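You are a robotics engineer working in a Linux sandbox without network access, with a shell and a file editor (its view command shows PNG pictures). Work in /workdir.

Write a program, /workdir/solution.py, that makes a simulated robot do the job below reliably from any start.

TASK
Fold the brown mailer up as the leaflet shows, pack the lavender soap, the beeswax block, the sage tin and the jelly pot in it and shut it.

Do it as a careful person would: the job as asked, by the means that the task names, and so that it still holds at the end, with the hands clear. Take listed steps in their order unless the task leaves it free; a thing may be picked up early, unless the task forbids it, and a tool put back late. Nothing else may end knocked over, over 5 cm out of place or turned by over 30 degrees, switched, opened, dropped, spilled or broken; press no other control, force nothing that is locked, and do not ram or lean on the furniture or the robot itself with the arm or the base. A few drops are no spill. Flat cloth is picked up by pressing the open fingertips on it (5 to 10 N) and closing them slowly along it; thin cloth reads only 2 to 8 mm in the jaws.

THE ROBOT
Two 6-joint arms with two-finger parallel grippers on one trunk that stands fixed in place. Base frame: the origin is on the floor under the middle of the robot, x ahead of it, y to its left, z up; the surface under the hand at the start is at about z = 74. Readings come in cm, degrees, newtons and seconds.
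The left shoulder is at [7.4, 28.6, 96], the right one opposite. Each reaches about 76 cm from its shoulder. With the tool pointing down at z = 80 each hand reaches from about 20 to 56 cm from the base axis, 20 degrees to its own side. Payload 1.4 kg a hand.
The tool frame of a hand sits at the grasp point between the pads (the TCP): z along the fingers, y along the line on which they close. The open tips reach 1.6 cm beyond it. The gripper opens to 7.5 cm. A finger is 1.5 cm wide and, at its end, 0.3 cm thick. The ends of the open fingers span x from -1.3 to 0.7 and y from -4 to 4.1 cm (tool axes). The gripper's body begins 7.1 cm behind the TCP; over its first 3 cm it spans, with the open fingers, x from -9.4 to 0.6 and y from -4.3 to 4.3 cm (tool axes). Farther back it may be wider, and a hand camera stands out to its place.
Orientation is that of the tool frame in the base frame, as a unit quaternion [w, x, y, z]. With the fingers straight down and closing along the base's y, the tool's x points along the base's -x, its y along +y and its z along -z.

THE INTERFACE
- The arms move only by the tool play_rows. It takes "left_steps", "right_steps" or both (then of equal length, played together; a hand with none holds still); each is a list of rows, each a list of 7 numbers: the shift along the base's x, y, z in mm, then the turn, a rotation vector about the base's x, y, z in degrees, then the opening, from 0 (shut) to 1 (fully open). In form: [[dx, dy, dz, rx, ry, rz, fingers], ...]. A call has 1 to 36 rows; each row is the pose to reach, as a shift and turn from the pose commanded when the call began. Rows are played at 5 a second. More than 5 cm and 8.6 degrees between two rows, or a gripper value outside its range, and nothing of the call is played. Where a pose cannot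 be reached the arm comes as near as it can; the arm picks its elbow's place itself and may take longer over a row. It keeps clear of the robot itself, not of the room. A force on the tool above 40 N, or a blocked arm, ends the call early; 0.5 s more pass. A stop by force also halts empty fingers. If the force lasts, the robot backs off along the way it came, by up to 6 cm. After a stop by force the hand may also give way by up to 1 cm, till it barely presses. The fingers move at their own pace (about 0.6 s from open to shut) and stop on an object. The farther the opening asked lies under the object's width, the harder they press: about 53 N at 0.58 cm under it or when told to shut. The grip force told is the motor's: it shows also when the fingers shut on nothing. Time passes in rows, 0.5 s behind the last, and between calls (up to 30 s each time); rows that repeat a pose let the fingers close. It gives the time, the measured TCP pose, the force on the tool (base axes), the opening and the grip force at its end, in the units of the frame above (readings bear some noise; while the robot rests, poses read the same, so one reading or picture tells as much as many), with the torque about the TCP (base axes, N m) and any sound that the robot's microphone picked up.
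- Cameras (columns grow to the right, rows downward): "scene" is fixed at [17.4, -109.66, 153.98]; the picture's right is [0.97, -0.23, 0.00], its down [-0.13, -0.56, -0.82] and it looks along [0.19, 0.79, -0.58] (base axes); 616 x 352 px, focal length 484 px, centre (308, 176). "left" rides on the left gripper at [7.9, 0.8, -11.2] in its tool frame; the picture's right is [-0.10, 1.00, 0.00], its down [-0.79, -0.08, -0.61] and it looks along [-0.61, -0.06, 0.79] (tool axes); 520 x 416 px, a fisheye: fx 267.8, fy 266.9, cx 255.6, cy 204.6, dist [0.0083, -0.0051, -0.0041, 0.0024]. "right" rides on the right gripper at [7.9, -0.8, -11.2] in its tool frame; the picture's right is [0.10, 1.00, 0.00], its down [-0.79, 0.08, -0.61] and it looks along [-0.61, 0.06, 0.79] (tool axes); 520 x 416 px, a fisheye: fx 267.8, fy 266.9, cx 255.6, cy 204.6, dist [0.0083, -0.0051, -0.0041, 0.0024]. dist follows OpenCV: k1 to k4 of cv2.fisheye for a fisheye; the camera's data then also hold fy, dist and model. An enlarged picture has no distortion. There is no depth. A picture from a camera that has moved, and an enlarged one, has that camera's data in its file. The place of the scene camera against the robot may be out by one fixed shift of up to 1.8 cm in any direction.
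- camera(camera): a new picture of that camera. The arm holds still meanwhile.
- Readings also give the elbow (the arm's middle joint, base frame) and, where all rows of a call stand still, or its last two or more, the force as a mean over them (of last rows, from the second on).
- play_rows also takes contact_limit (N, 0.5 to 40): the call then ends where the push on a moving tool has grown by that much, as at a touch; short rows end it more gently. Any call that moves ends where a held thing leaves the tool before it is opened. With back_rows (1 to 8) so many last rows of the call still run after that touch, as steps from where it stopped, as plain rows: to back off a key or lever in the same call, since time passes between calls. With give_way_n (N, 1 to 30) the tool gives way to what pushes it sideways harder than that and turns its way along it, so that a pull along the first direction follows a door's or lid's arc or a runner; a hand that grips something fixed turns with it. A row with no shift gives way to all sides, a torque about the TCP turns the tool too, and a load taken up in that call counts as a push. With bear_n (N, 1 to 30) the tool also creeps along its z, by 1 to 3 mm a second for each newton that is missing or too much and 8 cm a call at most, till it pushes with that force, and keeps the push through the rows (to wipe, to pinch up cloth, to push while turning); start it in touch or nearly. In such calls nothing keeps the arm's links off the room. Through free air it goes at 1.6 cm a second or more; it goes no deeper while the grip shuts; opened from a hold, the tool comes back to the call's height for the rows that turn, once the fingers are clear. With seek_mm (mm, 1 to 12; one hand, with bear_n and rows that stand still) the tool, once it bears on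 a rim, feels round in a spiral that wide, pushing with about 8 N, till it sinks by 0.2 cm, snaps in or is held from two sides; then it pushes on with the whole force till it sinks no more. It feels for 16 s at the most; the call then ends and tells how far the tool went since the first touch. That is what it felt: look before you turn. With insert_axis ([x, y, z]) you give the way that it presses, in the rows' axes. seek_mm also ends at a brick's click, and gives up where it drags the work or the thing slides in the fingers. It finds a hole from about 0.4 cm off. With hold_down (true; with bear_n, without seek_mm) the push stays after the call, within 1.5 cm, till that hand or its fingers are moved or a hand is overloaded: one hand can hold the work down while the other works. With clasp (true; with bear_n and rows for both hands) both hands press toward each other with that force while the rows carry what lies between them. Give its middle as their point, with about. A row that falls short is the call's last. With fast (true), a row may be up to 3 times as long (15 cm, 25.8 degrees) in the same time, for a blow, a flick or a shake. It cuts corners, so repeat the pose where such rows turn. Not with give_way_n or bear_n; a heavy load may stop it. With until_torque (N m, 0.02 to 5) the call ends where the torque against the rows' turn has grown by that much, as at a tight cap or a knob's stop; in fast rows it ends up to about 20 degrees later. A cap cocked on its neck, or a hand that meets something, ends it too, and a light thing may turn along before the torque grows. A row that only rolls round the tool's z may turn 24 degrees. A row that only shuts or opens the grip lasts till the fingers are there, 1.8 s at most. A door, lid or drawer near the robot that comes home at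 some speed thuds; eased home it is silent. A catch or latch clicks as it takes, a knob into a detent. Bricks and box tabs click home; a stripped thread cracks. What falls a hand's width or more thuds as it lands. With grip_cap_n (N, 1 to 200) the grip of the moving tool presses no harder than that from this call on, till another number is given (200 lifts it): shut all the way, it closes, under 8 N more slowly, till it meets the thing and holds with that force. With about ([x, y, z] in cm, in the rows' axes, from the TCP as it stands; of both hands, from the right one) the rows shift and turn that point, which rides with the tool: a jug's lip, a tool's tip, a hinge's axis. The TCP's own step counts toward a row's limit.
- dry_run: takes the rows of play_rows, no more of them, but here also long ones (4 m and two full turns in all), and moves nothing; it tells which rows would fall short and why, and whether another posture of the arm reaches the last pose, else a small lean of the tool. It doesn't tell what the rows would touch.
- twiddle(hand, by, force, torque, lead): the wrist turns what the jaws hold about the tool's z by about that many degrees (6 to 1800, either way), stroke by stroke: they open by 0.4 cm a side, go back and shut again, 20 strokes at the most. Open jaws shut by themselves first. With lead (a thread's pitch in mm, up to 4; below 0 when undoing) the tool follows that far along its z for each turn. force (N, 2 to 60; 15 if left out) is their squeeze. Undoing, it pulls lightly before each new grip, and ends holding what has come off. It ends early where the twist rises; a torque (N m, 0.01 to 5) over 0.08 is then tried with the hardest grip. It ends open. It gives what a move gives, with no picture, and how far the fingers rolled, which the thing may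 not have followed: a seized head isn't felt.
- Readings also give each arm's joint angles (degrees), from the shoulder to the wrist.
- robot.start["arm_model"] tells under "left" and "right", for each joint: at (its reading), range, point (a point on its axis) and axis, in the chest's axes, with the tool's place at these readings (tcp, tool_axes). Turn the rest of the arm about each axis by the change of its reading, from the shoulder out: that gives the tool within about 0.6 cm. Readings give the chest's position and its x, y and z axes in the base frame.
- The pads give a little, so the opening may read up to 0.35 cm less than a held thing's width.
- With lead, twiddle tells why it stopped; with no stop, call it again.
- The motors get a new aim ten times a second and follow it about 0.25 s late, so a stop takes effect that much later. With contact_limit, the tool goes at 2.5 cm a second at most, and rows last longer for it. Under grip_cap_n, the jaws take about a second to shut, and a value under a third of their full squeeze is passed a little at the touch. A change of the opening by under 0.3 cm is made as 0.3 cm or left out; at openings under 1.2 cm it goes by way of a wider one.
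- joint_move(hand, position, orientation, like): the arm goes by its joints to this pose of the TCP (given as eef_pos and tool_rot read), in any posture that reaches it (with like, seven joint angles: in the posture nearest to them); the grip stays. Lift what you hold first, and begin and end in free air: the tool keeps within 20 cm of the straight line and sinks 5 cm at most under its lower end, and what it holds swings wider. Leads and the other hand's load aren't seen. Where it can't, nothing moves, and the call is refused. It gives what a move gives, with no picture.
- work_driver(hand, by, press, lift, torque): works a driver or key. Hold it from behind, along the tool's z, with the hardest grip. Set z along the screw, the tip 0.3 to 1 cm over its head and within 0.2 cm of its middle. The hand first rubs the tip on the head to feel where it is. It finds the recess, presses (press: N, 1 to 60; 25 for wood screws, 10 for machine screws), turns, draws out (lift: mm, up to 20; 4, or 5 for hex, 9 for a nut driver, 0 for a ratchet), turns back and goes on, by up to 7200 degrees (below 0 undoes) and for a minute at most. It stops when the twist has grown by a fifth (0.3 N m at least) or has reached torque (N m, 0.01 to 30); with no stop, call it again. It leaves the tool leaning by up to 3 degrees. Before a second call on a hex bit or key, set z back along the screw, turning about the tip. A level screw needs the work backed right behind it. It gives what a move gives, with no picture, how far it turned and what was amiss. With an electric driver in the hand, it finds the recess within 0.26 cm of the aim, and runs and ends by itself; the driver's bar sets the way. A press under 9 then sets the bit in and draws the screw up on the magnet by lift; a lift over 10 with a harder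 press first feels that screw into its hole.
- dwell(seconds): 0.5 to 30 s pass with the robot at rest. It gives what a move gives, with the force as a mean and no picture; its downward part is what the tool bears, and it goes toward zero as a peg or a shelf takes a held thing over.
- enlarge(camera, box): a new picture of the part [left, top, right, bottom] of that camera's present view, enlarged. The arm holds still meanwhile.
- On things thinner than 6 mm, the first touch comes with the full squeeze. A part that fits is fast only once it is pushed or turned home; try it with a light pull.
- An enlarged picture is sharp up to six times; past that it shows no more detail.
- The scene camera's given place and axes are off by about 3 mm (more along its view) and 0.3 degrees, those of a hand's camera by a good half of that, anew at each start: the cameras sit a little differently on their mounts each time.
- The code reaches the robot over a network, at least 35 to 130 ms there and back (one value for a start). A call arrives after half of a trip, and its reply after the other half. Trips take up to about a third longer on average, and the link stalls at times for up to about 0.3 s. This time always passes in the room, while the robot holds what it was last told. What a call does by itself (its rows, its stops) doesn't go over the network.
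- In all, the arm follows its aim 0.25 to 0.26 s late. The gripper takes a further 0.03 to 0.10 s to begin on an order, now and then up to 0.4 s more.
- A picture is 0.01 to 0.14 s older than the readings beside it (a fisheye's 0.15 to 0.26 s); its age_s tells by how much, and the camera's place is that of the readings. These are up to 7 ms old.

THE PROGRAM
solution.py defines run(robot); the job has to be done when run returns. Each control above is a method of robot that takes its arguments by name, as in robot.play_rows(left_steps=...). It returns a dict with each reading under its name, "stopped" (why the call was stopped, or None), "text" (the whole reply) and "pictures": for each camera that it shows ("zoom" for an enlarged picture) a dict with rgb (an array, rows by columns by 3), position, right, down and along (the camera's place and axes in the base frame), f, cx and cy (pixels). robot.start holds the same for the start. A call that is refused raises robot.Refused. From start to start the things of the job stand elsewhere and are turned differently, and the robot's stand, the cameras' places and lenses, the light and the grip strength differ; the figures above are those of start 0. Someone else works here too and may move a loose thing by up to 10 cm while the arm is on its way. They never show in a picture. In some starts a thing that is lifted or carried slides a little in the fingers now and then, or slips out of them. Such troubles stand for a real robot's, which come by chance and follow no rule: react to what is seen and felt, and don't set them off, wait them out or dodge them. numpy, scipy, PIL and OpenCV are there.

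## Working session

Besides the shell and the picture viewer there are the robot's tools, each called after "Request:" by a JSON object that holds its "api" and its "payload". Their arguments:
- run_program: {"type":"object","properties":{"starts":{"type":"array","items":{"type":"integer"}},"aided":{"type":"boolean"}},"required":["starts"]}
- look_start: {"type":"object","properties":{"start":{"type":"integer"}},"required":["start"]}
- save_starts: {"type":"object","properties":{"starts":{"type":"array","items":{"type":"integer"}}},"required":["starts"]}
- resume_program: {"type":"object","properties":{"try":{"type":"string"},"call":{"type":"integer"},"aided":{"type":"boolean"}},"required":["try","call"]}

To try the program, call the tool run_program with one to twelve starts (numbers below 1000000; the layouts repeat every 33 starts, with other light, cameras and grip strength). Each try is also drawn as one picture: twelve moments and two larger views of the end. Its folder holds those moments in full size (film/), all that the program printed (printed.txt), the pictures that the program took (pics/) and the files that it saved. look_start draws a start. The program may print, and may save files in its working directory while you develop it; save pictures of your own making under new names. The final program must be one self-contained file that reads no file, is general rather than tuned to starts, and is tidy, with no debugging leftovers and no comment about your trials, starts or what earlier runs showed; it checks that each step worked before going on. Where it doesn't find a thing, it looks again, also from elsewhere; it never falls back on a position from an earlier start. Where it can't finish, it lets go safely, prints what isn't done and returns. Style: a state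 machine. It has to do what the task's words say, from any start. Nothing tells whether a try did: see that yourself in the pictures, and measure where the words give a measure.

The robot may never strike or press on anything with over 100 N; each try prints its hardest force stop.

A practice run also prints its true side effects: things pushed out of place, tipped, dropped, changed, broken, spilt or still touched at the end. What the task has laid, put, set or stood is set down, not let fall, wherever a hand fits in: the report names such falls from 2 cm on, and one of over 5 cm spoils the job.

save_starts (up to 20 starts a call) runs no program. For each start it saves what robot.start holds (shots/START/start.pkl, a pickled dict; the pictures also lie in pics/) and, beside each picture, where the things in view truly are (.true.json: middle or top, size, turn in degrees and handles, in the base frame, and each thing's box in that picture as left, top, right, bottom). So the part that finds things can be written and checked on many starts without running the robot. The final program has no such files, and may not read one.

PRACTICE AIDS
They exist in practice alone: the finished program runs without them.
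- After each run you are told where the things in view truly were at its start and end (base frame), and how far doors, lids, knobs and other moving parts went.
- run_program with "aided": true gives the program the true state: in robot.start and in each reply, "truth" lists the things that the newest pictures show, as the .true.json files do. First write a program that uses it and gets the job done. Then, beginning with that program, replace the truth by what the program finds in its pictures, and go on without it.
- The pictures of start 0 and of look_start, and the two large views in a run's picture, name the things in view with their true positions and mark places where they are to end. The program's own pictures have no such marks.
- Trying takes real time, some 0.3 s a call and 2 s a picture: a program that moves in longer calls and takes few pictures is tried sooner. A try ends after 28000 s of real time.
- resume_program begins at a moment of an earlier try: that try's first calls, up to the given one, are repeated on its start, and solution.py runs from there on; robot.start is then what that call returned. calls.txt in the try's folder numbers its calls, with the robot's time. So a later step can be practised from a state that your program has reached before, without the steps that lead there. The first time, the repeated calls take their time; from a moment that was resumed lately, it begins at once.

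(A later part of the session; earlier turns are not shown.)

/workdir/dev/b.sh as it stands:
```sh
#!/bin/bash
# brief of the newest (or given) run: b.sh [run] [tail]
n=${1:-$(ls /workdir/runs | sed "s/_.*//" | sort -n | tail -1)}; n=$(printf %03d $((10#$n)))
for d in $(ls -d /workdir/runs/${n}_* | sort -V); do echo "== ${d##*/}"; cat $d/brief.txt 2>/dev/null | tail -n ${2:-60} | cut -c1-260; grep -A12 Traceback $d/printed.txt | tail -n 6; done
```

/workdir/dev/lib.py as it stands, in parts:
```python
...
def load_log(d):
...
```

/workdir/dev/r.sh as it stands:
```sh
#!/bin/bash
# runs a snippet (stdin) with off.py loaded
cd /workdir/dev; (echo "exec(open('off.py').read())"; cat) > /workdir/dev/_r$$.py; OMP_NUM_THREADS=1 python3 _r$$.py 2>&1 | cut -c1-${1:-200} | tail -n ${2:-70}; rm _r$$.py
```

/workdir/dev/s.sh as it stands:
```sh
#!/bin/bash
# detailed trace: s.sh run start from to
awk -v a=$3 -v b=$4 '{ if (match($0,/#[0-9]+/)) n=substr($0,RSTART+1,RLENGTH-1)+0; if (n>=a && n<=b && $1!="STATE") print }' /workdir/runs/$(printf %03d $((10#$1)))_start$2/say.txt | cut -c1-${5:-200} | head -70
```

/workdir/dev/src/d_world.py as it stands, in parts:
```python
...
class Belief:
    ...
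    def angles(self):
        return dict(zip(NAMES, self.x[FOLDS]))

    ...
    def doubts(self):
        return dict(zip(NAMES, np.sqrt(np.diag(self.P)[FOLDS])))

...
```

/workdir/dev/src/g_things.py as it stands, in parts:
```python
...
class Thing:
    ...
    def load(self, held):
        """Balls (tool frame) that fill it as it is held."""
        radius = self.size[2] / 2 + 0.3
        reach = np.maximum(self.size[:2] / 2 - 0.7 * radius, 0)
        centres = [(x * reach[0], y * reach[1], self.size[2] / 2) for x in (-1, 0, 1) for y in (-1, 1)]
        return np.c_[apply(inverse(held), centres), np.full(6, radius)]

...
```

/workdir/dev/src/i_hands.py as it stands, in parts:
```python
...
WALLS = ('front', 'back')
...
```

```bash
cd /workdir/dev && sed -n 1,94p src/h_look.py | cut -c1-190; grep -n "def misjudged" -A32 src/*.py | cut -d- -f2- | cut -c1-190; grep -n "expect(" src/i_hands.py src/j_fold.py src/k_pack.py | cut -c1-200
```

```text
# ---------------------------------------------------------------- moving about and looking

SURVEY = (42, 2), (34, 30), (56, 28)
WIDER_SURVEY = (24, 46), (46, 48), (62, 12), (30, 14)


class Lookout(Planner):
    """Moves the hands in the mailer's frame, and keeps track of the mailer and the goods."""

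    def __init__(self, robot):
        super().__init__(robot)
        self.things = make_things()
        self.busy = set()
        self.lenses = {side: View(robot.start['pictures'][side]) for side in SIDES}
        self.mounts = {side: inverse(self.arms[side].read_pose) @ self.lenses[side].read_pose for side in SIDES}
        self.far_end = 58.0
        self.mind()

    def here(self, side):
        return inverse(self.belief.box) @ self.tool(side)

    def meant(self, side):
        return inverse(self.belief.box) @ self.aimed(side)

    def tip(self, side):
        return apply(self.here(side), TIP * Z)

    def go(self, paths, **options):
        return self.move({side: [way.carried(self.belief.box) for way in ways(path)] for side, path in paths.items()}, **options)

    def grip(self, side, width, **options):
        """Opens or shuts the fingers and waits till they stand still."""
        for _ in range(4):
            before = self.arms[side].width
            self.go({side: Way(self.meant(side), width)}, hold=3, **options)
            if abs(self.arms[side].width - width) < 0.35 or abs(self.arms[side].width - before) < 0.05:
                return

    def bring(self, side, way, load=None):
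        """Takes a hand to a pose through free air; the other hand makes room if it is idle."""
        way, other = way.carried(self.belief.box), OTHER[side]
        centres, radii = arm_balls(self.belief, side, self.posture(side, way.T), OPEN)
        if room_between(centres, radii, self.balls(other))[0] < 5:
            self.retire(other)
        path = self.route(side, way, load)
        if path is None and other not in self.busy:
            self.retire(other)
            path = self.route(side, way, load)
        if path is None or not self.follow(side, path, self.arms[side].grip if way.grip is None else way.grip):
            raise Trouble(f'the {side} hand did not get to {np.round(way.T[:3, 3], 1)}')

    def retire(self, side, may_yield=True):
        """Takes an idle hand out of the way; if the other one hems it in, that goes first."""
        s = SIGN[side]
        way = Way(hand((31, 32 * s, TABLE + 22), leaning(-50 * s, 28), heading(150 * s)))
        if side not in self.busy and gap(way.T, self.aimed(side))[0] > 1.5:
            path = self.route(side, way)
            if path is None and may_yield:
                self.retire(OTHER[side], False)
                path = self.route(side, way)
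            if path is None or not self.follow(side, path, 0):
                raise Trouble(f'the {side} hand cannot get out of the way')

    def reach_for(self, side, T):
        """Moves a hand straight towards a pose, as far as the arm reaches."""
        start = self.meant(side)
        for s in np.linspace(1, 0.1, 10):
            with contextlib.suppress(Trouble):
                return self.go({side: blend(start, T, s)}, speed=1.5)

    def mind(self, but=None, only=None):
        """Has the hands keep off the goods, and off whatever stands behind the place where the blank lay."""
        goods = [thing.points() for thing in (self.things if only is None else only) if thing.pose is not None and thing is not but]
        behind = np.array([(self.far_end + 2 + 0.6 * z, y, TABLE + z) for y in range(-34, 35, 2) for z in range(0, 30, 2)])
        for thing in self.things:
            if thing.pose is not None:
                behind = behind[np.linalg.norm(behind - thing.pose[:3, 3], axis=1) > 8]
        self.cloud = np.vstack([behind] + goods)

    def sight(self, shot):
        return shot['view'], self.belief.tool(shot['side'], shot['q']) @ shot['mount']

    def overlook(self, side, point, distance, slant=0):
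        """A picture from above a point (base frame), or from so many degrees off the vertical."""
        poses = viewing(np.array(point, float), distance)
        moved = np.abs(self.belief.postures(side, poses)[0] - self.arms[side].q).max(axis=1)
        off = np.degrees(np.arccos(-(ATTITUDES @ SIGHT)[:, 2])) - slant
        course = self.plan_rigid(side, [Station(inverse(self.belief.box) @ poses, dislike=(off / 36) ** 2 + moved / 300)])
        if course.cost < AWKWARD:
            self.bring(side, course.ways[0])
        return self.shoot(side)

src/d_world.py:190:def misjudged(belief, shot):
191-    """The raised folds for which a picture clearly shows another angle than is believed."""
192-    camera, angles, better = belief.camera(shot['side'], shot['q'], shot['mount'])[0], belief.angles, {}
193-    for k in np.flatnonzero(ANCESTORS @ np.abs(belief.x[FOLDS]) > 5):
194-        def borne_out(angle):
195-            found, due = support(shot['view'], camera, {**angles, **better, NAMES[k]: angle})
196-            return found[k] - 0.55 * due[k]
197-        now = borne_out(angles[NAMES[k]])
198-        if now < -1 and NAMES[k] not in belief.fixed:
199-            best = max(np.unique(np.clip(angles[NAMES[k]] + np.arange(-44, 45, 2), *AT_REST[NAMES[k]])), key=borne_out)
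200-            if borne_out(best) > max(5, now + 10):
201-                better[NAMES[k]] = best
202-    return better
203-
204-
205-def observe(prior, shot):
206-    """The belief after one picture, and the share of the mailer's edges that it found (None where too few are in view)."""
207-    result, share = fitted(prior, shot)
208-    if share is not None and share < SURE:
209-        result, share = max((result, share), fitted(prior, shot, 13), key=lambda fit: fit[1] or 0)
210-    better = misjudged(result, shot)
211-    if better and share is not None:
212-        prior = prior.copy()
213-        for name, angle in better.items():
214-            prior.expect(name, angle, 4)
215-        result, share = max((result, share), fitted(prior, shot), key=lambda fit: fit[1] or 0)
216-    return result, share
217-
218-
219-def fitted(prior, shot, trusted=2.6):
220-    """Places the camera by the panels whose folds are in no more doubt than is trusted, then finds the doubtful folds."""
221-    view, doubts = shot['view'], np.sqrt(np.diag(prior.P)[FOLDS])
222-    doubtful = doubts > 2.6
src/i_hands.py:289:        self.belief.expect(crease, rest, 7)
src/j_fold.py:84:        self.belief.expect(names[0], self.creased(names[0], to), 9)
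src/j_fold.py:121:        self.belief.expect('back', self.creased('back', 42), 8)
src/j_fold.py:211:        self.belief.expect('front', 16 + 0.7 * self.belief.angles['front'], 8)
src/j_fold.py:212:        self.belief.expect('back', 75, 7)
src/j_fold.py:219:        self.belief.expect('front', self.creased('front', 115), 12)
src/j_fold.py:285:            self.belief.expect(name, angle, spread)
src/j_fold.py:302:            self.belief.expect(name, 90, 2.5)
src/j_fold.py:319:        self.belief.expect(wing, self.creased(wing, to), 9)
src/j_fold.py:339:        self.belief.expect('tuck', self.creased('tuck', to, True), 6)
src/j_fold.py:359:        self.belief.expect('lid', 0, 9)
src/j_fold.py:419:        self.belief.expect('lid', lid, 7)
src/j_fold.py:420:        self.belief.expect('tuck', tuck, 9)
src/j_fold.py:459:            self.belief.expect('lid', 0.6 * self.belief.angles['lid'], 8)
src/j_fold.py:460:            self.belief.expect('tuck', 72, 8)
src/j_fold.py:468:        self.belief.expect('tuck', *((90, 2) if home else (80, 15)))
src/j_fold.py:469:        self.belief.expect('lid', *((90, 5) if home else (55, 20)))
src/j_fold.py:475:        self.belief.expect('lid', 90, 5)
```

```bash
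cd /workdir/dev && ./r.sh <<'E'
for run,tag in (('105_start8',795),('105_start8',838),('105_start8',900),('105_start4',833)):
    b=load(run,tag); print(run,tag,sorted(b.belief.fixed),b.locked,'back %.1f %.2f'%(b.belief.angles['back'],b.belief.doubts['back']), b.working, {k:round(b.most[k]) for k in ('lid','tuck')})
E
sed -n 219,275p src/d_world.py | cut -c1-190; grep -n "def digest" -A22 src/*.py | cut -d- -f3- | cut -c1-190; grep -n "AT_REST\|^MOMENT\|^ELASTIC\|KEPT =" src/*.py | head -5 | cut -c1-250
```

```text
105_start8 795 ['backearL', 'backearR', 'front', 'frontearL', 'frontearR', 'innerL', 'innerR', 'outerL', 'outerR', 'topL', 'topR'] {'left', 'right'} back 90.3 0.39 ['tuck'] {'lid': 0, 'tuck': 91}
105_start8 838 ['backearL', 'backearR', 'front', 'frontearL', 'frontearR', 'innerL', 'innerR', 'outerL', 'outerR', 'topL', 'topR'] {'left', 'right'} back 91.9 0.64 ['lid', 'tuck'] {'lid': 0, 'tuck': 9
Traceback (most recent call last):
  File "/workdir/dev/_r19056.py", line 3, in <module>
    b=load(run,tag); print(run,tag,sorted(b.belief.fixed),b.locked,'back %.1f %.2f'%(b.belief.angles['back'],b.belief.doubts['back']), b.working, {k:round(b.most[k]) for k in ('lid','tuck')})
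  File "<string>", line 32, in load
IndexError: list index out of range
def fitted(prior, shot, trusted=2.6):
    """Places the camera by the panels whose folds are in no more doubt than is trusted, then finds the doubtful folds."""
    view, doubts = shot['view'], np.sqrt(np.diag(prior.P)[FOLDS])
    doubtful = doubts > 2.6
    sure = ~(ANCESTORS & (doubts > trusted)).any(axis=1)
    dx = np.zeros(len(prior.x))
    camera, J = prior.camera(shot['side'], shot['q'], shot['mount'])
    edges = visible_edges(view, camera, prior.angles)
    edges = subset(edges, edges['outline'] & sure[edges['panel']])
    if len(edges['panel']) >= 15:
        S = J @ prior.P @ J.T
        by_camera, _ = edge_slopes(view, camera, prior.angles, edges)
        if np.median(dots(by_camera @ S, by_camera)) > 4.0 ** 2:
            dx = prior.P @ J.T @ np.linalg.solve(S + np.diag([1e-4] * 3 + [1e-6] * 3), best_camera_shift(view, edges, S))
        dx = refine(prior, dx, shot, sure, (8, 5, 3))[0]
    now = prior.shifted(dx)
    camera, angles = now.camera(shot['side'], shot['q'], shot['mount'])[0], now.angles
    for k in np.flatnonzero(doubtful):
        name, mean, doubt = NAMES[k], prior.angles[NAMES[k]], prior.doubts[NAMES[k]]
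        offsets = np.arange(0, 2.7 * doubt if doubt < 30 else 150, 1.5 if ANCESTORS[:, k].sum() > 3 else 3.0)
        offsets = np.unique(np.clip(mean + np.r_[offsets, -offsets], *AT_REST[name])) - mean
        angles[name] = mean + max(offsets, key=lambda d: agreement(view, camera, {**angles, name: mean + d}) - 0.7 * min(d ** 2 / doubt ** 2, 7))
        dx[FOLDS.start + k] = angles[name] - mean
    panels = np.ones(len(NAMES), bool)
    for reaches in ((4, 3), (3, 3)):
        dx, total, matched, seen = refine(prior, dx, shot, panels, reaches)
        if reaches[0] == 4:
            share = matched.sum() / seen.sum() if seen.sum() >= 25 else None
            for k in np.flatnonzero(doubtful):
                if matched @ ANCESTORS[:, k] < 4 + 0.3 * seen @ ANCESTORS[:, k]:
                    panels &= ~ANCESTORS[:, k]
                    dx[FOLDS.start + k] = 0
    result = prior.shifted(dx)
    result.P = np.linalg.inv(total)
    return result, share
src/e_body.py:225:    def digest(self, shot, least=FOUND):
        belief, share = observe(self.belief, shot)
        if (share or 0) >= least:
            self.belief = belief
        return share
src/d_world.py:14:AT_REST = {name: (-60 if 'ear' in name else -25, 120) for name in NAMES}
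src/d_world.py:199:            best = max(np.unique(np.clip(angles[NAMES[k]] + np.arange(-44, 45, 2), *AT_REST[NAMES[k]])), key=borne_out)
src/d_world.py:239:        offsets = np.unique(np.clip(mean + np.r_[offsets, -offsets], *AT_REST[name])) - mean
src/i_hands.py:7:MOMENT = dict(front=31, back=31, lid=28, tuck=22, frontear=9, backear=9, wing=17, outer=20)
src/i_hands.py:8:ELASTIC, KEPT = 14.0, 0.66
```

```bash
cd /workdir/dev && ./r.sh <<'E'
for run in ('105_start8','105_start4'):
    for tag in sorted(int(re.findall(r'state_(\d+)',f)[0]) for f in glob.glob('/workdir/runs/'+run+'/state_*.pkl'))[-16:]:
        b=load(run,tag); print(run,tag,b.state,[w for w in WALLS if w in b.belief.fixed],b.locked,'back %.1f %.2f'%(b.belief.angles['back'],b.belief.doubts['back']))
E
grep -n "fixed" src/*.py x_*.py | cut -c1-200; sed -n 276,322p src/j_fold.py | cut -c1-190
```

```text
105_start8 435 side_walls [] set() back 71.4 0.38
105_start8 457 side_walls [] set() back 89.0 0.35
105_start8 476 side_walls [] {'right'} back 89.1 0.26
105_start8 501 side_walls [] {'right'} back 88.7 0.32
105_start8 529 wings ['front', 'back'] {'right', 'left'} back 90.0 0.20
105_start8 571 wings ['front'] {'right', 'left'} back 90.0 0.26
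105_start8 593 wings ['front'] {'right', 'left'} back 90.2 0.33
105_start8 622 wings ['front'] {'right', 'left'} back 89.0 0.62
105_start8 647 pack ['front'] {'right', 'left'} back 89.9 0.43
105_start8 680 pack ['front'] {'right', 'left'} back 90.0 0.59
105_start8 711 pack ['front'] {'right', 'left'} back 90.1 0.57
105_start8 738 pack ['front'] {'right', 'left'} back 90.3 0.55
105_start8 768 tuck ['front'] {'right', 'left'} back 90.3 0.52
105_start8 795 shut ['front'] {'right', 'left'} back 90.3 0.39
105_start8 838 shut ['front'] {'right', 'left'} back 91.9 0.64
105_start8 911 shut ['front'] {'right', 'left'} back 102.9 1.65
105_start4 432 side_walls [] set() back 86.7 0.29
105_start4 452 side_walls [] {'right'} back 87.0 0.25
105_start4 476 side_walls [] {'right'} back 88.6 0.29
105_start4 508 wings ['front', 'back'] {'right', 'left'} back 90.0 0.20
105_start4 555 wings ['front'] {'right', 'left'} back 90.5 0.27
105_start4 574 wings ['front'] {'right', 'left'} back 90.4 0.35
105_start4 602 wings ['front'] {'right', 'left'} back 89.8 0.51
105_start4 626 pack ['front'] {'right', 'left'} back 92.6 2.07
105_start4 657 pack ['front'] {'right', 'left'} back 90.9 0.60
105_start4 683 pack ['front'] {'right', 'left'} back 90.9 0.58
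105_start4 708 pack ['front'] {'right', 'left'} back 90.8 0.56
105_start4 740 tuck ['front'] {'right', 'left'} back 90.9 0.53
105_start4 767 shut ['front'] {'right', 'left'} back 90.6 0.41
105_start4 814 shut ['front'] {'right', 'left'} back 90.6 0.75
105_start4 833 shut ['front'] {'right', 'left'} back 90.4 0.57
105_start4 879 shut ['front'] {'right', 'left'} back 92.0 0.68
src/d_world.py:27:    fixed = frozenset(['tuck'])
src/d_world.py:119:        self.fixed -= {name}
src/d_world.py:125:        self.fixed |= set(names)
src/d_world.py:128:        for name in set(names) - self.fixed:
src/d_world.py:198:        if now < -1 and NAMES[k] not in belief.fixed:
            self.go({side: [Way(self.meant(side), 2.0), course.ways[-1].T]}, speed=0.8, hold=4, grip_cap_n=200)
        self.grip(side, 3.0)
        self.go({side: shifted(self.meant(side), 7.5 * Z)}, speed=1.5, grip_cap_n=200)
        self.busy.discard(side)

    def sprang_open(self, side):
        """Looks whether a side wall has come unrolled."""
        outer, top, inner = flap_of(side)
        for name, angle, spread in ((outer, 48, 6), (top, 30, 2), (inner, 35, 25)):
            self.belief.expect(name, angle, spread)
        return self.inspect(side, outer) < 75

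    def press(self, side, spot, attitudes, force, dwell=0, spare=()):
        poses = touching(np.array(spot), -Z, attitudes)
        stations = [Station(shifted(poses, 3 * Z), dislike=3 * (1 + poses[:, 2, 2])), Station(poses, push=-force * Z, spare=spare)]
        course = self.plan_rigid(side, stations, others=self.balls(OTHER[side]))
        above, down = course.ways
        self.approach(course)
        self.go({side: [down.T, down]}, speed=0.7, hold=2)
        if dwell:
            self.robot.dwell(seconds=dwell)
        self.go({side: [down.T, above]})

    def press_home(self, side):
        """Presses on the top of a rolled wall; the fingers lean ahead, which keeps the forearm off the lid."""
        for name in flap_of(side):
            self.belief.expect(name, 90, 2.5)
        self.press(side, (0.7, 9.35 * SIGN[side], RIM + 0.1), UPRIGHT[UPRIGHT[:, 0, 2] > 0.1], 19)

    # the lid

    def turn_wing(self, side, to=120):
        """Pinches a wing of the lid and turns it in."""
        s, wing = SIGN[side], 'wing' + SUFFIX[side]
        first = self.belief.angles[wing]
        steps = [{wing: a} for a in stages(first, to, 30)[1:]] + [{wing: 0.6 * to}]
        course = self.prepare([(partial(self.plan_twist, side, wing, [(20.3, 12.4 * s)], s * np.arange(220, 280, 10), steps),
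                                self.side_spots(OTHER[side]))])
        self.seize(course)
        self.twist(course, [{wing: a} for a in stages(first, to, 12)])
        self.robot.dwell(seconds=5)
        self.twist(course, [{wing: a} for a in stages(to, 0.6 * to, 12)])
        self.release(side)
        self.belief.expect(wing, self.creased(wing, to), 9)
        self.belief.nudged(0.3, 1)

    def plan_tuck(self, side, to):
```

```bash
cd /workdir/dev && grep -n "inspect(" src/*.py | cut -c1-170; grep -n "def haul" -A32 src/i_hands.py | cut -d- -f2- | cut -c1-190
```

```text
src/h_look.py:178:    def inspect(self, side, name):
src/j_fold.py:159:        self.inspect(side, 'back')
src/j_fold.py:286:        return self.inspect(side, outer) < 75
src/l_job.py:40:        angle = self.inspect(side, name)
src/l_job.py:198:                self.inspect(self.free_first()[0], ear)
src/l_job.py:224:        self.inspect(side, wall)
src/l_job.py:309:        if self.inspect(side, 'lid') < 66:
src/l_job.py:310:            self.inspect(side, 'tuck')
```

```bash
cd /workdir/dev && sed -n 124,192p src/j_fold.py | cut -c1-190; sed -n 158,177p src/h_look.py | cut -c1-190; ./s.sh 105 8 900 940 200 | grep -v "^   plan" | head -30
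```

```text
            for _ in range(3):
                self.shove(side, [Way(way.T, None, extra * way.push)], speed=0.7)
                lag = apply(way.T, TIP * Z)[2] - self.tip(side)[2]
                extra = np.clip(extra + 0.35 * lag, 0.3, 1.6)
                if lag < 0.35:
                    break
        self.robot.dwell(seconds=5)
        self.shove(side, course.ways[9:])
        self.busy.discard(side)
        self.attempts['back'] += 1
        self.belief.nudged(0.7, 3)

    def plan_haul(self, side, places):
        s, steps = SIGN[side], [{}] * len(places)
        if side in self.locked:
            return self.plan_twist(side, 'outer' + SUFFIX[side], [(u, 15.2 * s) for u in (-3.6, -2, 0)], s * np.arange(270, 320, 7), steps, places)
        return self.plan_twist(side, 'wing' + SUFFIX[side], [(19.8, 12.4 * s), (17.8, 12.2 * s)], s * np.arange(200, 290, 7), steps, places)

    def haul(self, goal):
        """Pinches a wing of the raised lid, or a finished side wall, and takes the mailer to a place on the table."""
        self.let_go()
        places = [blend(self.belief.box, goal, s) for s in (0.33, 0.67, 1)]
        course = min((self.plan_haul(side, places) for side in SIDES), key=lambda course: course.cost)
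        side = course.side
        self.retire(OTHER[side])
        self.approach(course)
        self.seize(course)
        T = self.here(side)
        self.move({side: [shifted(place @ T, 0.5 * Z) for place in [self.belief.box] + places] + [goal @ T]}, speed=1.2)
        self.settle([side], 0.3)
        self.belief.box = goal
        self.belief.forget_place(1.0, 3.0)
        self.belief.loosen(['back', course.panel], 2.5)
        self.release(side)
        self.watch(side)
        self.inspect(side, 'back')

    def plan_drape(self, side):
        sag = max(self.belief.angles['back'] - 70, 0)
        low = rocked(np.clip(sag - 7, 0, 12))
        edge = apply(low @ rocked(-sag), spot_on(self.belief.angles, 'front', (-12.38, 0))[0])
        high = shifted(low, (5.5 - edge[2]) * Z)
        return self.plan_haul(OTHER[side], [self.belief.box @ high, self.belief.box @ low]), high, low

    def drape_front(self, side):
        """The other hand lifts the mailer by a wing, and lowers its front wall on the finger that this one slips under it."""
        other, (course, high, low) = OTHER[side], self.plan_drape(side)
        self.approach(course)
        self.seize(course)
        T = self.here(other)
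        self.go({other: high @ T}, speed=1.0)
        self.go({side: scooping(side, (-9.2, 1.5))}, speed=0.8)
        self.settle([side], 0.2, 2)
        self.go({other: low @ T}, speed=0.8)
        self.release(other, 10)
        self.belief.loosen(['back', course.panel], 7)

    def scoop_front(self, side):
        """A finger gets under the front wall and, as the other hand presses the floor down, raises it."""
        s, other, depth = SIGN[side], OTHER[side], 1.9 + 0.4 * min(self.attempts['scoop'], 2)
        self.attempts['scoop'] += 1

        def raising(angle):
            point, towards = spot_on({'front': angle}, 'front', (depth - 12.38, 0))
            if angle < 47:
                point = spot_on({'front': angle}, 'front', (-12.38, 0))[0] + np.interp(angle, (20, 47), (3, depth)) * leaning(0, 43)
                towards = unit(towards + 0.4 * X)
            return scooping(side, point[::2], np.interp(angle, (60, 140), (43, 48)), np.interp(angle, (25, 50), (6, depth + 1)),
                            self.spring('front', angle) / 4.7 * towards)
        along = np.clip(edges['point'] @ centres.T / dots(edges['point'], edges['point'])[:, None], 0, 1)
        edges = subset(edges, (np.linalg.norm(along[..., None] * edges['point'][:, None] - centres, axis=2) > balls[:, 3] + 0.5).all(axis=1))
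        slopes = np.minimum(np.abs(edge_slopes(view, camera, angles, edges)[1][:, NAMES.index(name)]), 1)
        return slopes ** 2 @ np.where(edges['outline'], 1, 0.4) * min(edges['outline'].sum() / 80, 1)

    def vantage(self, side, name, used):
        """A pose from which a fold shows well, unlike those that were used."""
        angle = self.belief.angles[name]
        middle = apply(panel_poses(self.belief.angles)[name], PANEL_POINTS[name].mean(axis=0))
        station = Station(viewing(middle, 25))
        cost = self.awkwardness(side, station, self.balls(OTHER[side]))
        cost += np.abs(self.belief.postures(side, self.belief.box @ station.poses)[0] - self.arms[side].q).max(axis=1) / 200
        cost += 3 * (tree_of(self.mailer()).query(apply(self.belief.box, station.poses[:, :3, 3]))[0] < 5)
        for T in used:
            cost += 3 * (ATTITUDES @ SIGHT @ (T[:3, :3] @ SIGHT) > 0.9)
        order = np.argsort(cost)[:max(1, (cost < 1.3).sum())]
        picks = order[np.unique(np.round(3.5 * ATTITUDES[order] @ SIGHT), axis=0, return_index=True)[1]]
        return station.poses[min(picks, key=lambda i: cost[i] - sum(np.log(0.3 + self.clearness(side, station.poses[i], name, a))
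                                                                    for a in (angle, angle - 20)))]

   #900 look r 0.24 [34.4  1.5] -8.3 back 116~6(90) lid 55~35(-15) tuck 80~35(172) wingL 92~6(93) wingR 91~6(90)
   #900 look r 0.25 [34.4  1.5] -8.3 back 116~6(90) lid 55~35(-15) tuck 80~35(172) wingL 92~6(93) wingR 91~6(90)
#902 reach_for<loosen_hands l[-5.8 17.8 23.2] lag[-0.1 -0.1 0.1] F[0 -1 -2] w0.0 | BOX 27.4 4.5 -45 t1 TIN [-11.9  -2.    1.7] t1
#904 grip<loosen_hands<reco r[-1.5 -5.4 17.5] lag[-0. -0.1 -0.1] F[-1 0 3] w2.8 | tuck 132 lid -12 POT [-7.8 -5.2  2.3] t1
#905 reach_for<loosen_hands r[-2.8 -10.3 23.5] lag[-0.1 -0. -0.2] F[-1 0 -1] w2.8 | tuck 104 lid -2 SOAP [-3.2  6.7  1.5] t0
   #911 look l 0.22 [34.4  1.5] -8.3 back 116~6(?) lid 55~35(-2) tuck 80~35(104) wingL 92~6(93) wingR 91~6(90)
   #911 look r 0.12 [34.4  1.5] -8.3 back 116~6(?) lid 55~35(-2) tuck 80~35(104) wingL 92~6(93) wingR 91~6(90)
   #911 look l 0.61 [27.7  4.8] -44.8 back 103~2(?) lid -25~4(-2) tuck 114~3(104) wingL 92~6(93) wingR 91~6(90)
   #911 look r 0.49 [27.3  5.1] -45.1 lid -24~3(-2) tuck 112~3(104) wingL 92~6(93) wingR 91~6(90)
#900 recover | BOX 27.5 4.4 -45 back 90(b103) lid -2(b-24) tuck 104(b112)
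   #917 look l 0.62 [27.4  5.1] -45.4 back 103~2(90) lid -23~3(-2) tuck 112~3(104) wingL 92~6(93) wingR 96~2(?)
#918 twist<seize<haul l[-2.9 9.4 4.] lag[0.5 0.1 0.4] F[-1 2 1] w3.1 | 
#922 grip<seize<haul l[-2.7 9.3 4.2] lag[0.3 0.2 0.2] F[1 -3 1] w0.9 | BLOCK [0.8 0.2 1.3] t0
#923 grip<seize<haul l[-2.7 9.3 4.2] lag[0.3 0.2 0.2] F[0 -1 1] w0.9 | 
#924 haul<keep_on_bench<shu l[4.4 10.2 4.3] lag[0.1 0.3 -0.1] F[-3 1 3] w0.9 | BOX 40.3 -0.7 -1 t0 SOAP [9.1 9.8 1.5] t0 BLOCK [13.1  5.6  1.3] t0 TIN [16.2 -0.   1.5] t0 POT [20.1  3.4  2.3] t0
#926 grip<release<haul l[-2.7 9.3 3.9] lag[0.1 -0. 0.3] F[-1 1 0] w2.0 | 
#927 reach_for<release<haul l[-7.5 9.1 9.9] lag[-0.1 0.2 -0.1] F[2 -2 0] w2.0 | 
   #928 look l 0.67 [40.7 -0.1] -0.8 back 103~2(90) lid -22~3(-2) tuck 112~3(104) wingL 92~6(93)
   #930 look l 0.48 [40.7 -0.1] -0.9 back 101~28(90) lid -22~3(-2) tuck 112~3(104) wingL 86~4(93) wingR 95~2(90)
   #932 look l 0.28 [40.7 -0.1] -0.9 back 103~35(90) lid -22~3(-2) tuck 112~3(104) wingL 86~4(93) wingR 95~2(90)
   #932 look l 0.26 [40.7 -0.1] -0.9 back 103~35(90) lid -22~6(-2) tuck 112~6(104) wingL 86~6(93) wingR 95~6(90)
   #934 look l 0.53 [40.9 -0.5] 0.2 back 103~35(90) lid -22~6(-2) tuck 112~6(104) wingL 94~4(?) wingR 95~6(90)
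   #936 look l 0.5 [40.9 -0.5] 0.3 back 103~35(90) lid -22~6(-2) tuck 112~6(104) wingL 94~4(?) wingR 95~6(90)
   #940 look r 0.66 [40.7 -0.1] -0.1 back 100~3(90) lid -22~5(-2) tuck 112~6(104) wingL 95~3(?) wingR 93~3(90)
#911 shut haul shut_lid !! #940 NoR the left hand finds no room @ approach<shut_lid | BOX 40.5 -0.7 -1 back 90(b100) lid -2(b-22) tuck 104(b112) POT in[3.8 -6. 2.2] err[-0.1 2. 0.] TIN in[-1.4 -5.7 1.
END #940 cpu 166 real 2481
```

```bash
cd /workdir/dev && ./b.sh 105 200 | grep "==\|!!" | grep -v "flap folded" | cut -c1-230; grep -n "STOP\|stopped\|force" ../runs/105_start156/say.txt | head -5 | cut -c1-220; grep -n "^FOUND\|SURE =" src/*.py
```

```text
== 105_start4
#15 clear !! #21 Tro the sage tin is not where it was @ spot<take_up | 
== 105_start8
#42 clear !! #48 Tro the sage tin is not where it was @ spot<take_up | 
#838 shut shut_lid !! #900 Tro the mailer is not where it was @ inspect | BOX 27.3 4.2 -42 boxerr[7.1 -2.7 33.7] back 90(b116) lid -15(b55) tuck 172(b80) POT in[3.9 -6.1 2.3] err[18. -1.9 0.] TIN in[-1.4 -5.7 1.6] err[16.2 -6.2 0.
#911 shut haul shut_lid !! #940 NoR the left hand finds no room @ approach<shut_lid | BOX 40.5 -0.7 -1 back 90(b100) lid -2(b-22) tuck 104(b112) POT in[3.8 -6. 2.2] err[-0.1 2. 0.] TIN in[-1.4 -5.7 1.5] SOAP in[0.3 6.2 1.5] BLOCK 
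== 105_start14
== 105_start16
#609 pack !! #622 Tro the left hand did not get to [39.5 -5.3 84.2] @ bring<set_down<towards_slot | TIN [33.8 21.4 75.2] err[2.7 11.7 0.]
#622 recover !! #622 Tro the sage tin is not in the fingers @ check_grip | 
== 105_start135
#180 back_wall bend:back !! #188 Tro the right hand was stopped @ shove<dev_shove<bend<crease | beL -7(b-3) beR -6(b-1)
#198 back_wall bend:back !! #215 Tro the right hand was stopped @ shove<dev_shove<bend<crease | beR -5(b-1)
#625 pack !! #629 Tro the jelly pot is not where it was @ spot<take_up<towards_slot | lid -1
== 105_start136
== 105_start147
#770 shut haul !! #773 Tro the left hand did not get to [33.2  9.5 83.2] @ bring<arrive<approach<haul<keep_on_bench | tL 80(b90) iL 99(b90)
== 105_start153
#69 clear !! #74 Tro the beeswax block is not where it was @ spot<take_up | 
#186 back_wall bend:back !! #197 Tro the left hand slid off the mailer @ check_hold<bear_down<hold<prepare<bend | 
#673 pack !! #677 Tro the jelly pot is not where it was @ spot<take_up<towards_slot | 
== 105_start156
#37 clear !! #43 Tro the sage tin is not where it was @ spot<take_up | 
== 105_start163
#660 pack !! #666 Tro the beeswax block is not where it was @ spot<take_up<towards_slot | tL 80(b90) iL 99(b90)
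src/d_world.py:13:FOUND, SURE = 0.4, 0.58
```

```bash
cd /workdir/dev && ./s.sh 105 135 180 230 200 | grep -v "^   plan\| look " | head -34; ./s.sh 105 147 770 774 220 | head; ./r.sh 260 <<'E'
for run in ('105_start156','105_start135','105_start147'):
    for e in load_log('/workdir/runs/'+run):
        if e['r'].get('stopped'): print(run,e['n'],e['name'],str(e['r']['stopped'])[:150])
E
```

```text
#186 bend<crease r[10.6 -8.1 5.] lag[-0. 0.1 -0.2] F[-1 0 2] w0.0 | 
#188 bend r[2.7 -8.5 3.7] lag[-0.2 -0.1 -0.2] F[1 -1 2] w0.0 | backearR -6 backearL -7
#180 back_wall bend:back !! #188 Tro the right hand was stopped @ shove<dev_shove<bend<crease | beL -7(b-3) beR -6(b-1)
#190 reach_for<loosen_hands r[4.4 -14.2 8.3] lag[-0.2 -0.1 0.] F[1 1 -1] w0.0 | backearR 1 backearL -2
#192 reach_for<loosen_hands l[-0.6 17.3 7.1] lag[-0. 0.1 0.3] F[1 0 -2] w0.0 | 
#188 recover | beL -2 beR 1
#203 touch_down<hold l[-1.9 13.5 1.2] lag[0.3 0.2 0.1] F[-1 0 1] w0.0 | 
#206 touch_down<hold l[-1.2 13.9 0.6] lag[-0.3 -0.2 -0.3] F[-1 1 4] w0.0 | 
#207 bear_down<hold l[-1.4 14.1 0.2] lag[0.1 -0.2 0.4] F[-2 0 23] w0.0 | 
#213 bend<crease r[10.5 -8.1 4.7] lag[0. 0.1 0.] F[-1 0 2] w0.0 | 
#215 bend r[2.8 -8.6 3.7] lag[-0.2 -0.1 -0.2] F[1 -1 1] w0.0 | backearR -5 backearL -6
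#198 back_wall bend:back !! #215 Tro the right hand was stopped @ shove<dev_shove<bend<crease | beR -5(b-1)
#217 reach_for<loosen_hands r[4.3 -14.2 8.3] lag[-0.1 -0.1 0.] F[1 1 -3] w0.0 | backearR 1 backearL -2
#219 reach_for<loosen_hands l[-3. 16.8 7.3] lag[-0.1 0.2 0.] F[0 1 -2] w0.0 | BOX 32.9 4.8 -29 t0
#215 recover | BOX 32.9 4.8 -29 beR 1
#225 back_wall bend:back haul | BOX 36.6 2.6 -17
   #770 look l 0.8 [38.9 -0.2] -2.7 tuck 64~1(64)
#771 let_go<haul r[-3.4 -9.4 9.1] lag[-0.1 -0. 0.2] F[0 0 -2] w0.0 | 
   plan plan_twist<plan_haul<< l 0.6 0s (49 0 c-179) (49 0 c-179) [-4.9  9.5  8.1]
   plan plan_twist<plan_haul<< r 2.2 0s (49 0 c179) (49 0 c179) [-4.9 -9.5  8.1]
#773 TRAVEL left False left hand out of reach, approached as far as the arm can: row 9 (row 9: the arm would meet
#770 shut haul !! #773 Tro the left hand did not get to [33.2  9.5 83.2] @ bring<arrive<approach<haul<keep_on_bench | tL 80(b90) iL 99(b90)
#773 recover | tL 80(b90) iL 99(b90)
   plan plan_twist<plan_haul<< l 2.0 0s (42 0 c-179) (42 0 c-179) [-4.6  9.5  8.4]
   plan plan_twist<plan_haul<< r 6.2 0s (42 0 c179) (42 0 c179) [-4.6 -9.5  8.4]
105_start156 794 play_rows stopped in row 4 (left hand): the force on the tool passed its limit at 40 N (the readings are from after the stop); the commanded pose is now the mea
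105_start135 453 play_rows stopped in row 14 (right hand): the held thing left the tool; the commanded pose is now the measured one
105_start135 454 joint_move stopped (right hand): the held thing left the tool; the commanded pose is now the measured one
105_start147 449 play_rows stopped in row 2 (left hand): the held thing left the tool; the commanded pose is now the measured one
```

```bash
cd /workdir/dev && ./r.sh 420 <<'E'
for run,ns in (('105_start135',(188,215)),('105_start147',(773,)),('105_start16',(622,))):
    for e in load_log('/workdir/runs/'+run):
        if e['n'] in ns: print(run,e['n'],e['name'],e['r']['text'][:330].replace('\n',' '))
E
./s.sh 105 156 786 800 200 | grep -v "^   plan" | head -20; ./b.sh 105 200 | sed -n '/start135/,/start136/p' | sed -n 5,16p | cut -c1-200;  grep -n "def shove" -A22 src/i_hands.py | cut -d- -f2- | cut -c1-190; grep -n "def room_to_plate" -A12 src/*.py | cut -d- -f3- | cut -c1-190
```

```text
105_start135 188 joint_move time: 426.0 left_eef_pos: [40.24, 17.93, 75.46] left_tool_rot: [-0.094, -0.112, 0.963, -0.225] left_force: [-2.4, -0.8, 25.1] left_ft_torque: [-0.11, -0.04, -0.05] left_width: 0.0 left_grip_force: 42.2 left_joint angles: [5.2, 50.4, 0.0, 93.8, 41.5, 62.3, 17.1] left_elbow: [28.31, 28.02, 112.78] right_eef_pos: [30.42, -5.0, 79.2
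105_start135 215 joint_move time: 476.2 left_eef_pos: [38.74, 18.73, 75.44] left_tool_rot: [-0.056, -0.27, 0.931, -0.239] left_force: [-2.9, 0.8, 24.7] left_ft_torque: [-0.14, -0.12, 0.01] left_width: 0.0 left_grip_force: 42.2 left_joint angles: [2.0, 41.6, 0.0, 112.2, 23.5, 61.7, 35.0] left_elbow: [25.51, 29.29, 115.8] right_eef_pos: [30.42, -5.19, 79.23]
105_start147 773 play_rows time: 1816.6 left_eef_pos: [32.34, 7.73, 84.42] left_tool_rot: [0.431, -0.002, 0.901, -0.047] left_force: [-0.9, 0.1, 1.5] left_ft_torque: [0.01, -0.01, 0.02] left_width: 3.0 left_grip_force: 0.0 left_joint angles: [52.0, 4.9, 0.0, 145.9, -11.9, 124.1, 39.2] left_elbow: [8.6, 26.6, 122.3] left hand out of reach, approached as fa
105_start16 622 joint_move time: 1426.7 left_eef_pos: [30.85, 14.38, 81.91] left_tool_rot: [0.089, 0.38, 0.913, -0.117] left_force: [-1.2, 0.6, 0.1] left_ft_torque: [-0.01, 0.01, 0.0] left_width: 0.0 left_grip_force: 42.8 left_joint angles: [27.5, 14.5, 0.0, 126.7, 27.3, 77.5, -16.5] left_elbow: [13.6, 25.99, 121.62] right_eef_pos: [31.14, -32.91, 97.59] 
#796 take_up<towards_slot<p l[-8. 37.6 0.3] lag[0. -0. -0.] F[-1 0 1] w5.8 | 
#797 grip<take_up<towards_s l[-8. 37.7 0.3] lag[0. -0.1 -0.] F[0 0 0] w3.1 | 
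#798 grip<take_up<towards_s l[-8. 37.7 0.3] lag[0. -0.1 -0.] F[0 0 0] w3.1 | 
#799 take_up<towards_slot<p l[-7.3 38.2 2.7] lag[-0. -0.2 -0.1] F[0 -1 -2] w3.1 | BLOCK [-7.5 38.7  3.4] t1
#63 back_wall flick:l | beL 14
#87 back_wall pry:l | back 16
#123 back_wall bend:back | back 42 wR 7
#145 back_wall bend:back | back 69 beL 7(b15)
#167 back_wall bend:back | back 83 beL -2
#180 back_wall bend:back !! #188 Tro the right hand was stopped @ shove<dev_shove<bend<crease | beL -7(b-3) beR -6(b-1)
#188 recover | beL -2 beR 1
#198 back_wall bend:back !! #215 Tro the right hand was stopped @ shove<dev_shove<bend<crease | beR -5(b-1)
#215 recover | BOX 32.9 4.8 -29 beR 1
#225 back_wall bend:back haul | BOX 36.6 2.6 -17
#240 front_wall haul scoop_front:l | BOX 43.1 0.0 -4 front 71 back 77
#282 front_wall haul bend:front | BOX 41.7 0.5 -4 front 88 feL -13 feR -13(b-8)
194:    def shove(self, side, path, speed=1.0):
        """One hand pushes along its ways while the holder leans against the level part of the push."""
        paths = {side: path}
        if self.holder:
            T, down = self.meant(self.holder), self.arms[self.holder].push[2]
            paths[self.holder] = [Way(T, None, (*(-0.6 * way.push[:2]), down)) for way in path]
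        if not self.go(paths, speed=speed):
            raise Trouble(f'the {side} hand was stopped')
        self.check_hold()

    def spring(self, crease, angle):
        """The moment (N cm) with which a crease resists at this angle."""
        most = max(angle, self.most[crease])
        return MOMENT[crease.rstrip('LR')] * np.clip((angle - rest_of(most)) / max(most - rest_of(most), 13), 0, 1)

    def creased(self, crease, angle, held=False):
        """Notes how far a crease was bent; gives the angle at which it should come to rest."""
        self.most[crease] = max(self.most[crease], angle - 2 - (0 if held else 0.12 * angle))
        return min(rest_of(self.most[crease]), angle)

    def loaded(self, touch, folds):
        """Fold angles and force as a touch holds the first of these folds; the other creases give."""
        angles, crease = {**self.belief.angles, **folds}, next(iter(folds))
src/f_plan.py:75:def room_to_plate(centres, radii):
    beyond = np.maximum(centres[..., [0, 2]] - (PLATE_FRONT, PLATE_TOP), 0)
    return (np.linalg.norm(beyond, axis=-1) - radii).min(axis=-1)


def room_between(centres, radii, others):
    """Per posture, the room between its balls and other balls (x, y, z, radius)."""
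    room, k = np.full(len(centres), 8.0), radii > 0.5
    for radius in np.unique(others[:, 3]):
        room = np.minimum(room, room_to(tree_of(others[others[:, 3] == radius, :3]), centres[:, k], radii[k] + radius, 8.0).min(axis=1))
    return room
```

```bash
cd /workdir/dev && ./r.sh 420 <<'E'
for run,ns in (('105_start135',(187,214)),('105_start147',(773,)),('105_start16',(621,)),('105_start156',(794,))):
    for e in load_log('/workdir/runs/'+run):
        if e['n'] in ns: print(run,e['n'],e['name'],' | '.join(l for l in e['r']['text'].split('\n') if not re.match(r'(left|right)_(tool|ft|grip|joint|elbow|width)|chest|time',l))[:400])
E
grep -n "#78[2-9]\|#79[0-6]" ../runs/105_start156/say.txt | cut -c1-220 | head -20;  grep -n "def move" -A42 src/e_body.py | cut -d- -f2- | cut -c1-190;  grep -n "def follow" -A16 src/*.py | cut -d- -f3- | cut -c1-190
```

```text
105_start135 187 play_rows left_eef_pos: [40.24, 17.93, 75.46] | left_force: [-2.2, 1.0, 24.0] | right_eef_pos: [30.2, -4.96, 79.02] | right_force: [2.2, -5.6, 7.2] | right hand out of reach, approached as far as the arm can: row 16 (row 16: the arm would meet the robot's body; short by 1.0 cm and 1.0 degrees) | left joints allow a turn about the tool's z of: [140.0, -100.0] | right joints allow a turn about the tool
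105_start135 214 play_rows left_eef_pos: [38.74, 18.73, 75.44] | left_force: [-2.2, 1.0, 24.3] | right_eef_pos: [30.19, -5.16, 79.01] | right_force: [2.1, -5.2, 6.1] | right hand out of reach, approached as far as the arm can: row 14 (row 14: the arm would meet the robot's body; short by 0.6 cm and 1.0 degrees) | left joints allow a turn about the tool's z of: [160.0, -80.0] | right joints allow a turn about the tool
105_start147 773 play_rows left_eef_pos: [32.34, 7.73, 84.42] | left_force: [-0.9, 0.1, 1.5] | left hand out of reach, approached as far as the arm can: row 9 (row 9: the arm would meet the robot's body; short by 0.4 cm and 1.0 degrees) | right_eef_pos: [30.9, -33.32, 97.79] | right_force: [0.0, 0.8, -1.0] | left joints allow a turn about the tool's z of: [160.0, -10.0]
105_start16 621 joint_move left_eef_pos: [30.85, 14.39, 81.91] | left_force: [-0.9, 0.5, -1.4] | right_eef_pos: [31.14, -32.91, 97.59] | right_force: [-1.4, -0.8, 1.0]
105_start156 794 play_rows left_eef_pos: [34.81, 38.92, 76.14] | left_force: [-2.6, -1.6, 5.4] | right_eef_pos: [30.77, -31.74, 97.21] | right_force: [0.1, 0.0, 1.0] | left joints allow a turn about the tool's z of: [120.0, -120.0] | stops so far: 1, the hardest at 40 N | stopped in row 4 (left hand): the force on the tool passed its limit at 40 N (the readings are from after the stop); the commanded pose is now the 
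576:#782 set_down<towards_slot< r[0.1 4.6 7.8] lag[0.1 -0.1 0.6] F[0 0 -1] w5.1 | 
579:#796 take_up<towards_slot<p l[-8. 37.6 0.3] lag[0. -0. -0.] F[-1 0 1] w5.8 | 
590:#782 pack | BLOCK in[0.2 0.1 1.3]
151:    def move(self, paths, speed=2.5, hold=0, ramp=3.0, leading=0.85, **options):
        """Takes the tools along their ways (base frame), the two in step; speed is in cm a row."""
        paths = {side: [Way(self.aimed(side), self.arms[side].grip, self.arms[side].push)] + ways(path) for side, path in paths.items()}
        legs = max(len(path) for path in paths.values()) - 1
        counts = np.ones(legs, int)
        for path in paths.values():
            path += [path[-1]] * (legs + 1 - len(path))
            for i, (a, b) in enumerate(zip(path, path[1:])):
                distance, angle = gap(a.T, b.T)
                strain = np.linalg.norm(b.push - a.push)
                counts[i] = max(counts[i], 1 + int(max(distance / speed, angle / min(6.0, 4 * speed)) + strain / ramp))
        plans = {side: [] for side in paths}
        for side, path in paths.items():
            arm = self.arms[side]
            q, lead, grip = arm.aim, arm.lead, arm.grip
            for a, b, count in zip(path, path[1:], counts):
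                before, grip = grip, grip if b.grip is None else b.grip
                for s in np.arange(1, count + 1) / count:
                    aim = self.posture(side, blend(a.T, b.T, s), q)
                    lead = np.clip(lead + 3 * (aim - q), -leading * JOINT_FRICTION, leading * JOINT_FRICTION)
                    q = aim
                    plans[side].append((q, lead, a.push + s * (b.push - a.push), before + s * (grip - before)))
            plans[side] += [plans[side][-1]] * hold
        return self.play(plans, **options)

    def follow(self, side, path, grip):
        """Takes one arm through these postures."""
        arm = self.arms[side]
        plan, lead = [], arm.lead
        for a, b in zip(path, path[1:]):
            poses = [arm.chain.forward(a + s * (b - a))[0] for s in np.linspace(0, 1, 9)]
            distance, angle = 8 * np.max([gap(A, B) for A, B in zip(poses, poses[1:])], axis=0)
            count = 1 + int(max(distance / 2.6, angle / 6.0))
            for s in np.arange(1, count + 1) / count:
                lead = np.clip(lead + 3 * (b - a) / count, -0.85 * JOINT_FRICTION, 0.85 * JOINT_FRICTION)
                plan.append((a + s * (b - a), lead, np.zeros(3)))
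            if len(path) > 2:
                plan.append(plan[-1])
        grips = np.linspace(arm.grip, grip, len(plan) + 1)[1:]
        return self.play({side: [(*row, g) for row, g in zip(plan, grips)]})

    def settle(self, sides, within=0.12, tries=3):
        """Works off what joint friction has left between aim and reading; in free air only."""
src/e_body.py:176:    def follow(self, side, path, grip):
        """Takes one arm through these postures."""
        arm = self.arms[side]
        plan, lead = [], arm.lead
        for a, b in zip(path, path[1:]):
            poses = [arm.chain.forward(a + s * (b - a))[0] for s in np.linspace(0, 1, 9)]
            distance, angle = 8 * np.max([gap(A, B) for A, B in zip(poses, poses[1:])], axis=0)
            count = 1 + int(max(distance / 2.6, angle / 6.0))
            for s in np.arange(1, count + 1) / count:
                lead = np.clip(lead + 3 * (b - a) / count, -0.85 * JOINT_FRICTION, 0.85 * JOINT_FRICTION)
                plan.append((a + s * (b - a), lead, np.zeros(3)))
            if len(path) > 2:
                plan.append(plan[-1])
        grips = np.linspace(arm.grip, grip, len(plan) + 1)[1:]
        return self.play({side: [(*row, g) for row, g in zip(plan, grips)]})

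    def settle(self, sides, within=0.12, tries=3):
```

```bash
cd /workdir/dev && sed -n 576,590p ../runs/105_start156/say.txt | cut -c1-220; grep -n "def take_up" -A42 src/k_pack.py | cut -d- -f2- | cut -c1-190; ./r.sh 220 <<'E'
for e in load_log('/workdir/runs/105_start156'):
    if 786<=e['n']<=797:
        r=e['r']; t=[x for x in r.get('truth',[]) if 'beeswax' in x['name']]
        print(e['n'],e['name'],r.get('left_eef_pos'),r.get('left_force'),r.get('left_width'),[(x['centre'],x['yaw']) for x in t], len(e.get('k',e.get('args',{})).get('left_steps',[])))
E
```

```text
#782 set_down<towards_slot< r[0.1 4.6 7.8] lag[0.1 -0.1 0.6] F[0 0 -1] w5.1 | 
#751 pack | SOAP in[-0.7 4.7 1.5]
STATE 782 at call 782
#796 take_up<towards_slot<p l[-8. 37.6 0.3] lag[0. -0. -0.] F[-1 0 1] w5.8 | 
#797 grip<take_up<towards_s l[-8. 37.7 0.3] lag[0. -0.1 -0.] F[0 0 0] w3.1 | 
#798 grip<take_up<towards_s l[-8. 37.7 0.3] lag[0. -0.1 -0.] F[0 0 0] w3.1 | 
#799 take_up<towards_slot<p l[-7.3 38.2 2.7] lag[-0. -0.2 -0.1] F[0 -1 -2] w3.1 | BLOCK [-7.5 38.7  3.4] t1
#802 TRAVEL left True BLOCK [-1.2  1.   8.1] t1
   #804 look l 0.74 [40.8 -0. ] -4.3 
#805 set_down<towards_slot< l[-0.2 0.1 5.] lag[0.3 -0.1 0.2] F[0 0 1] w3.1 | BLOCK [-0.5  0.7  5.4] t1
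#808 set_down<towards_slot< l[-0. 0.1 2.7] lag[0.1 -0.1 0.3] F[0 0 0] w3.1 | BLOCK [-0.3  0.8  3.1] t1
#811 set_down<towards_slot< l[0.2 -0.1 1.] lag[-0.1 0.1 -0.4] F[-1 1 3] w3.1 | BLOCK [-0.   0.6  1.4] t1
#812 grip<set_down<towards_ l[0.3 -0.1 0.9] lag[-0.2 0.1 -0.3] F[-1 0 2] w3.9 | TIN [-2.7 -4.5  1.5] t0
#813 set_down<towards_slot< l[0.3 0.1 8.] lag[-0.2 -0.1 0.1] F[0 0 -1] w3.9 | 
#782 pack | BLOCK in[0.2 0.1 1.3]
82:    def take_up(self, thing, places):
        self.let_go()
        self.mind(but=thing)
        side, lean = self.plan_carry(thing, places)
        if side is None:
            raise NoRoom(f'no hand can carry the {thing.name}')
        self.retire(OTHER[side])
        for shift, degrees in ((1.6, 60), (0.8, 15), (0.8, 15)):
            self.mind(but=thing)
            course = self.plan_take(side, thing, lean)
            self.mind()
            if course.cost >= AWKWARD:
                raise Trouble(f'the {side} hand finds no room at the {thing.name}')
            self.bring(side, course.ways[1])
            self.settle([side])
            planned = self.belief.box @ course.ways[0].T
            down = self.spot(side, thing, shift, degrees) @ planned
            if np.less(gap(planned, down), (1.0, 8)).all():
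                break
        self.move({side: [shifted(down, 3.5 * Z), down]}, speed=1.2)
        self.settle([side], 0.2, 2)
        self.busy.add(side)
        self.grip(side, 0, grip_cap_n=25)
        self.carrier, self.carried = side, thing
        self.held = thing.held(np.degrees(np.arctan2(-down[2, 0], -down[2, 2])))
        self.check_grip()
        self.move({side: shifted(down, 2.3 * Z)}, speed=1.0)
        self.check_grip()
        self.mind(but=thing)
        self.fit_held(self.shoot(side))

    def check_grip(self):
        thing = self.carried
        if abs(self.arms[self.carrier].width + 0.2 - thing.size[1]) > 0.55:
            tip = self.tip(self.carrier)
            thing.fallen = self.belief.box @ flat_pose(*tip[:2], 0, CARD) if self.locked and over_floor(tip) else None
            self.carrier = self.carried = thing.pose = None
            raise Trouble(f'the {thing.name} is not in the fingers')

    def fit_held(self, shot):
        found, score = self.carried.fit(shot['view'], shot['mount'], inverse(self.held), 0.4, 0.3, 2)
        if score > self.carried.least:
            found[1, 3] = 0
786 play_rows [35.58, 40.07, 81.04] [1.4, -1.2, -1.9] 5.8 [([35.5, 38.9, 75.0], 16.0)] 0
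787 play_rows [35.1, 39.95, 80.66] [-1.7, -0.2, 0.6] 5.8 [([35.5, 38.9, 75.0], 16.0)] 0
788 camera None None None [([35.5, 38.9, 75.0], 16.0)] 0
789 play_rows [35.2, 39.4, 79.57] [-0.5, 0.1, 1.5] 5.8 [([35.5, 38.9, 75.0], 16.0)] 0
790 play_rows [35.72, 39.37, 79.85] [1.1, 0.9, -1.2] 5.8 [([35.5, 38.9, 75.0], 16.0)] 0
791 play_rows [35.68, 39.54, 79.89] [2.5, 0.4, -2.5] 5.8 [([35.5, 38.9, 75.0], 16.0)] 0
792 play_rows [35.67, 39.37, 79.99] [0.7, 0.9, -2.8] 5.8 [([35.5, 38.9, 75.0], 16.0)] 0
793 camera None None None [([35.5, 38.9, 75.0], 16.0)] 0
794 play_rows [34.81, 38.92, 76.14] [-2.6, -1.6, 5.4] 5.78 [([35.5, 38.9, 75.0], 16.0)] 0
795 joint_move [34.8, 38.93, 76.16] [-1.1, -0.1, 2.3] 5.79 [([35.5, 38.9, 75.0], 16.0)] 0
796 joint_move [34.8, 38.93, 76.15] [-1.3, -0.3, 1.0] 5.79 [([35.5, 38.9, 75.0], 16.0)] 0
797 play_rows [34.78, 38.99, 76.17] [0.3, -0.3, 0.2] 3.15 [([35.6, 38.7, 75.0], 16.0)] 0
```

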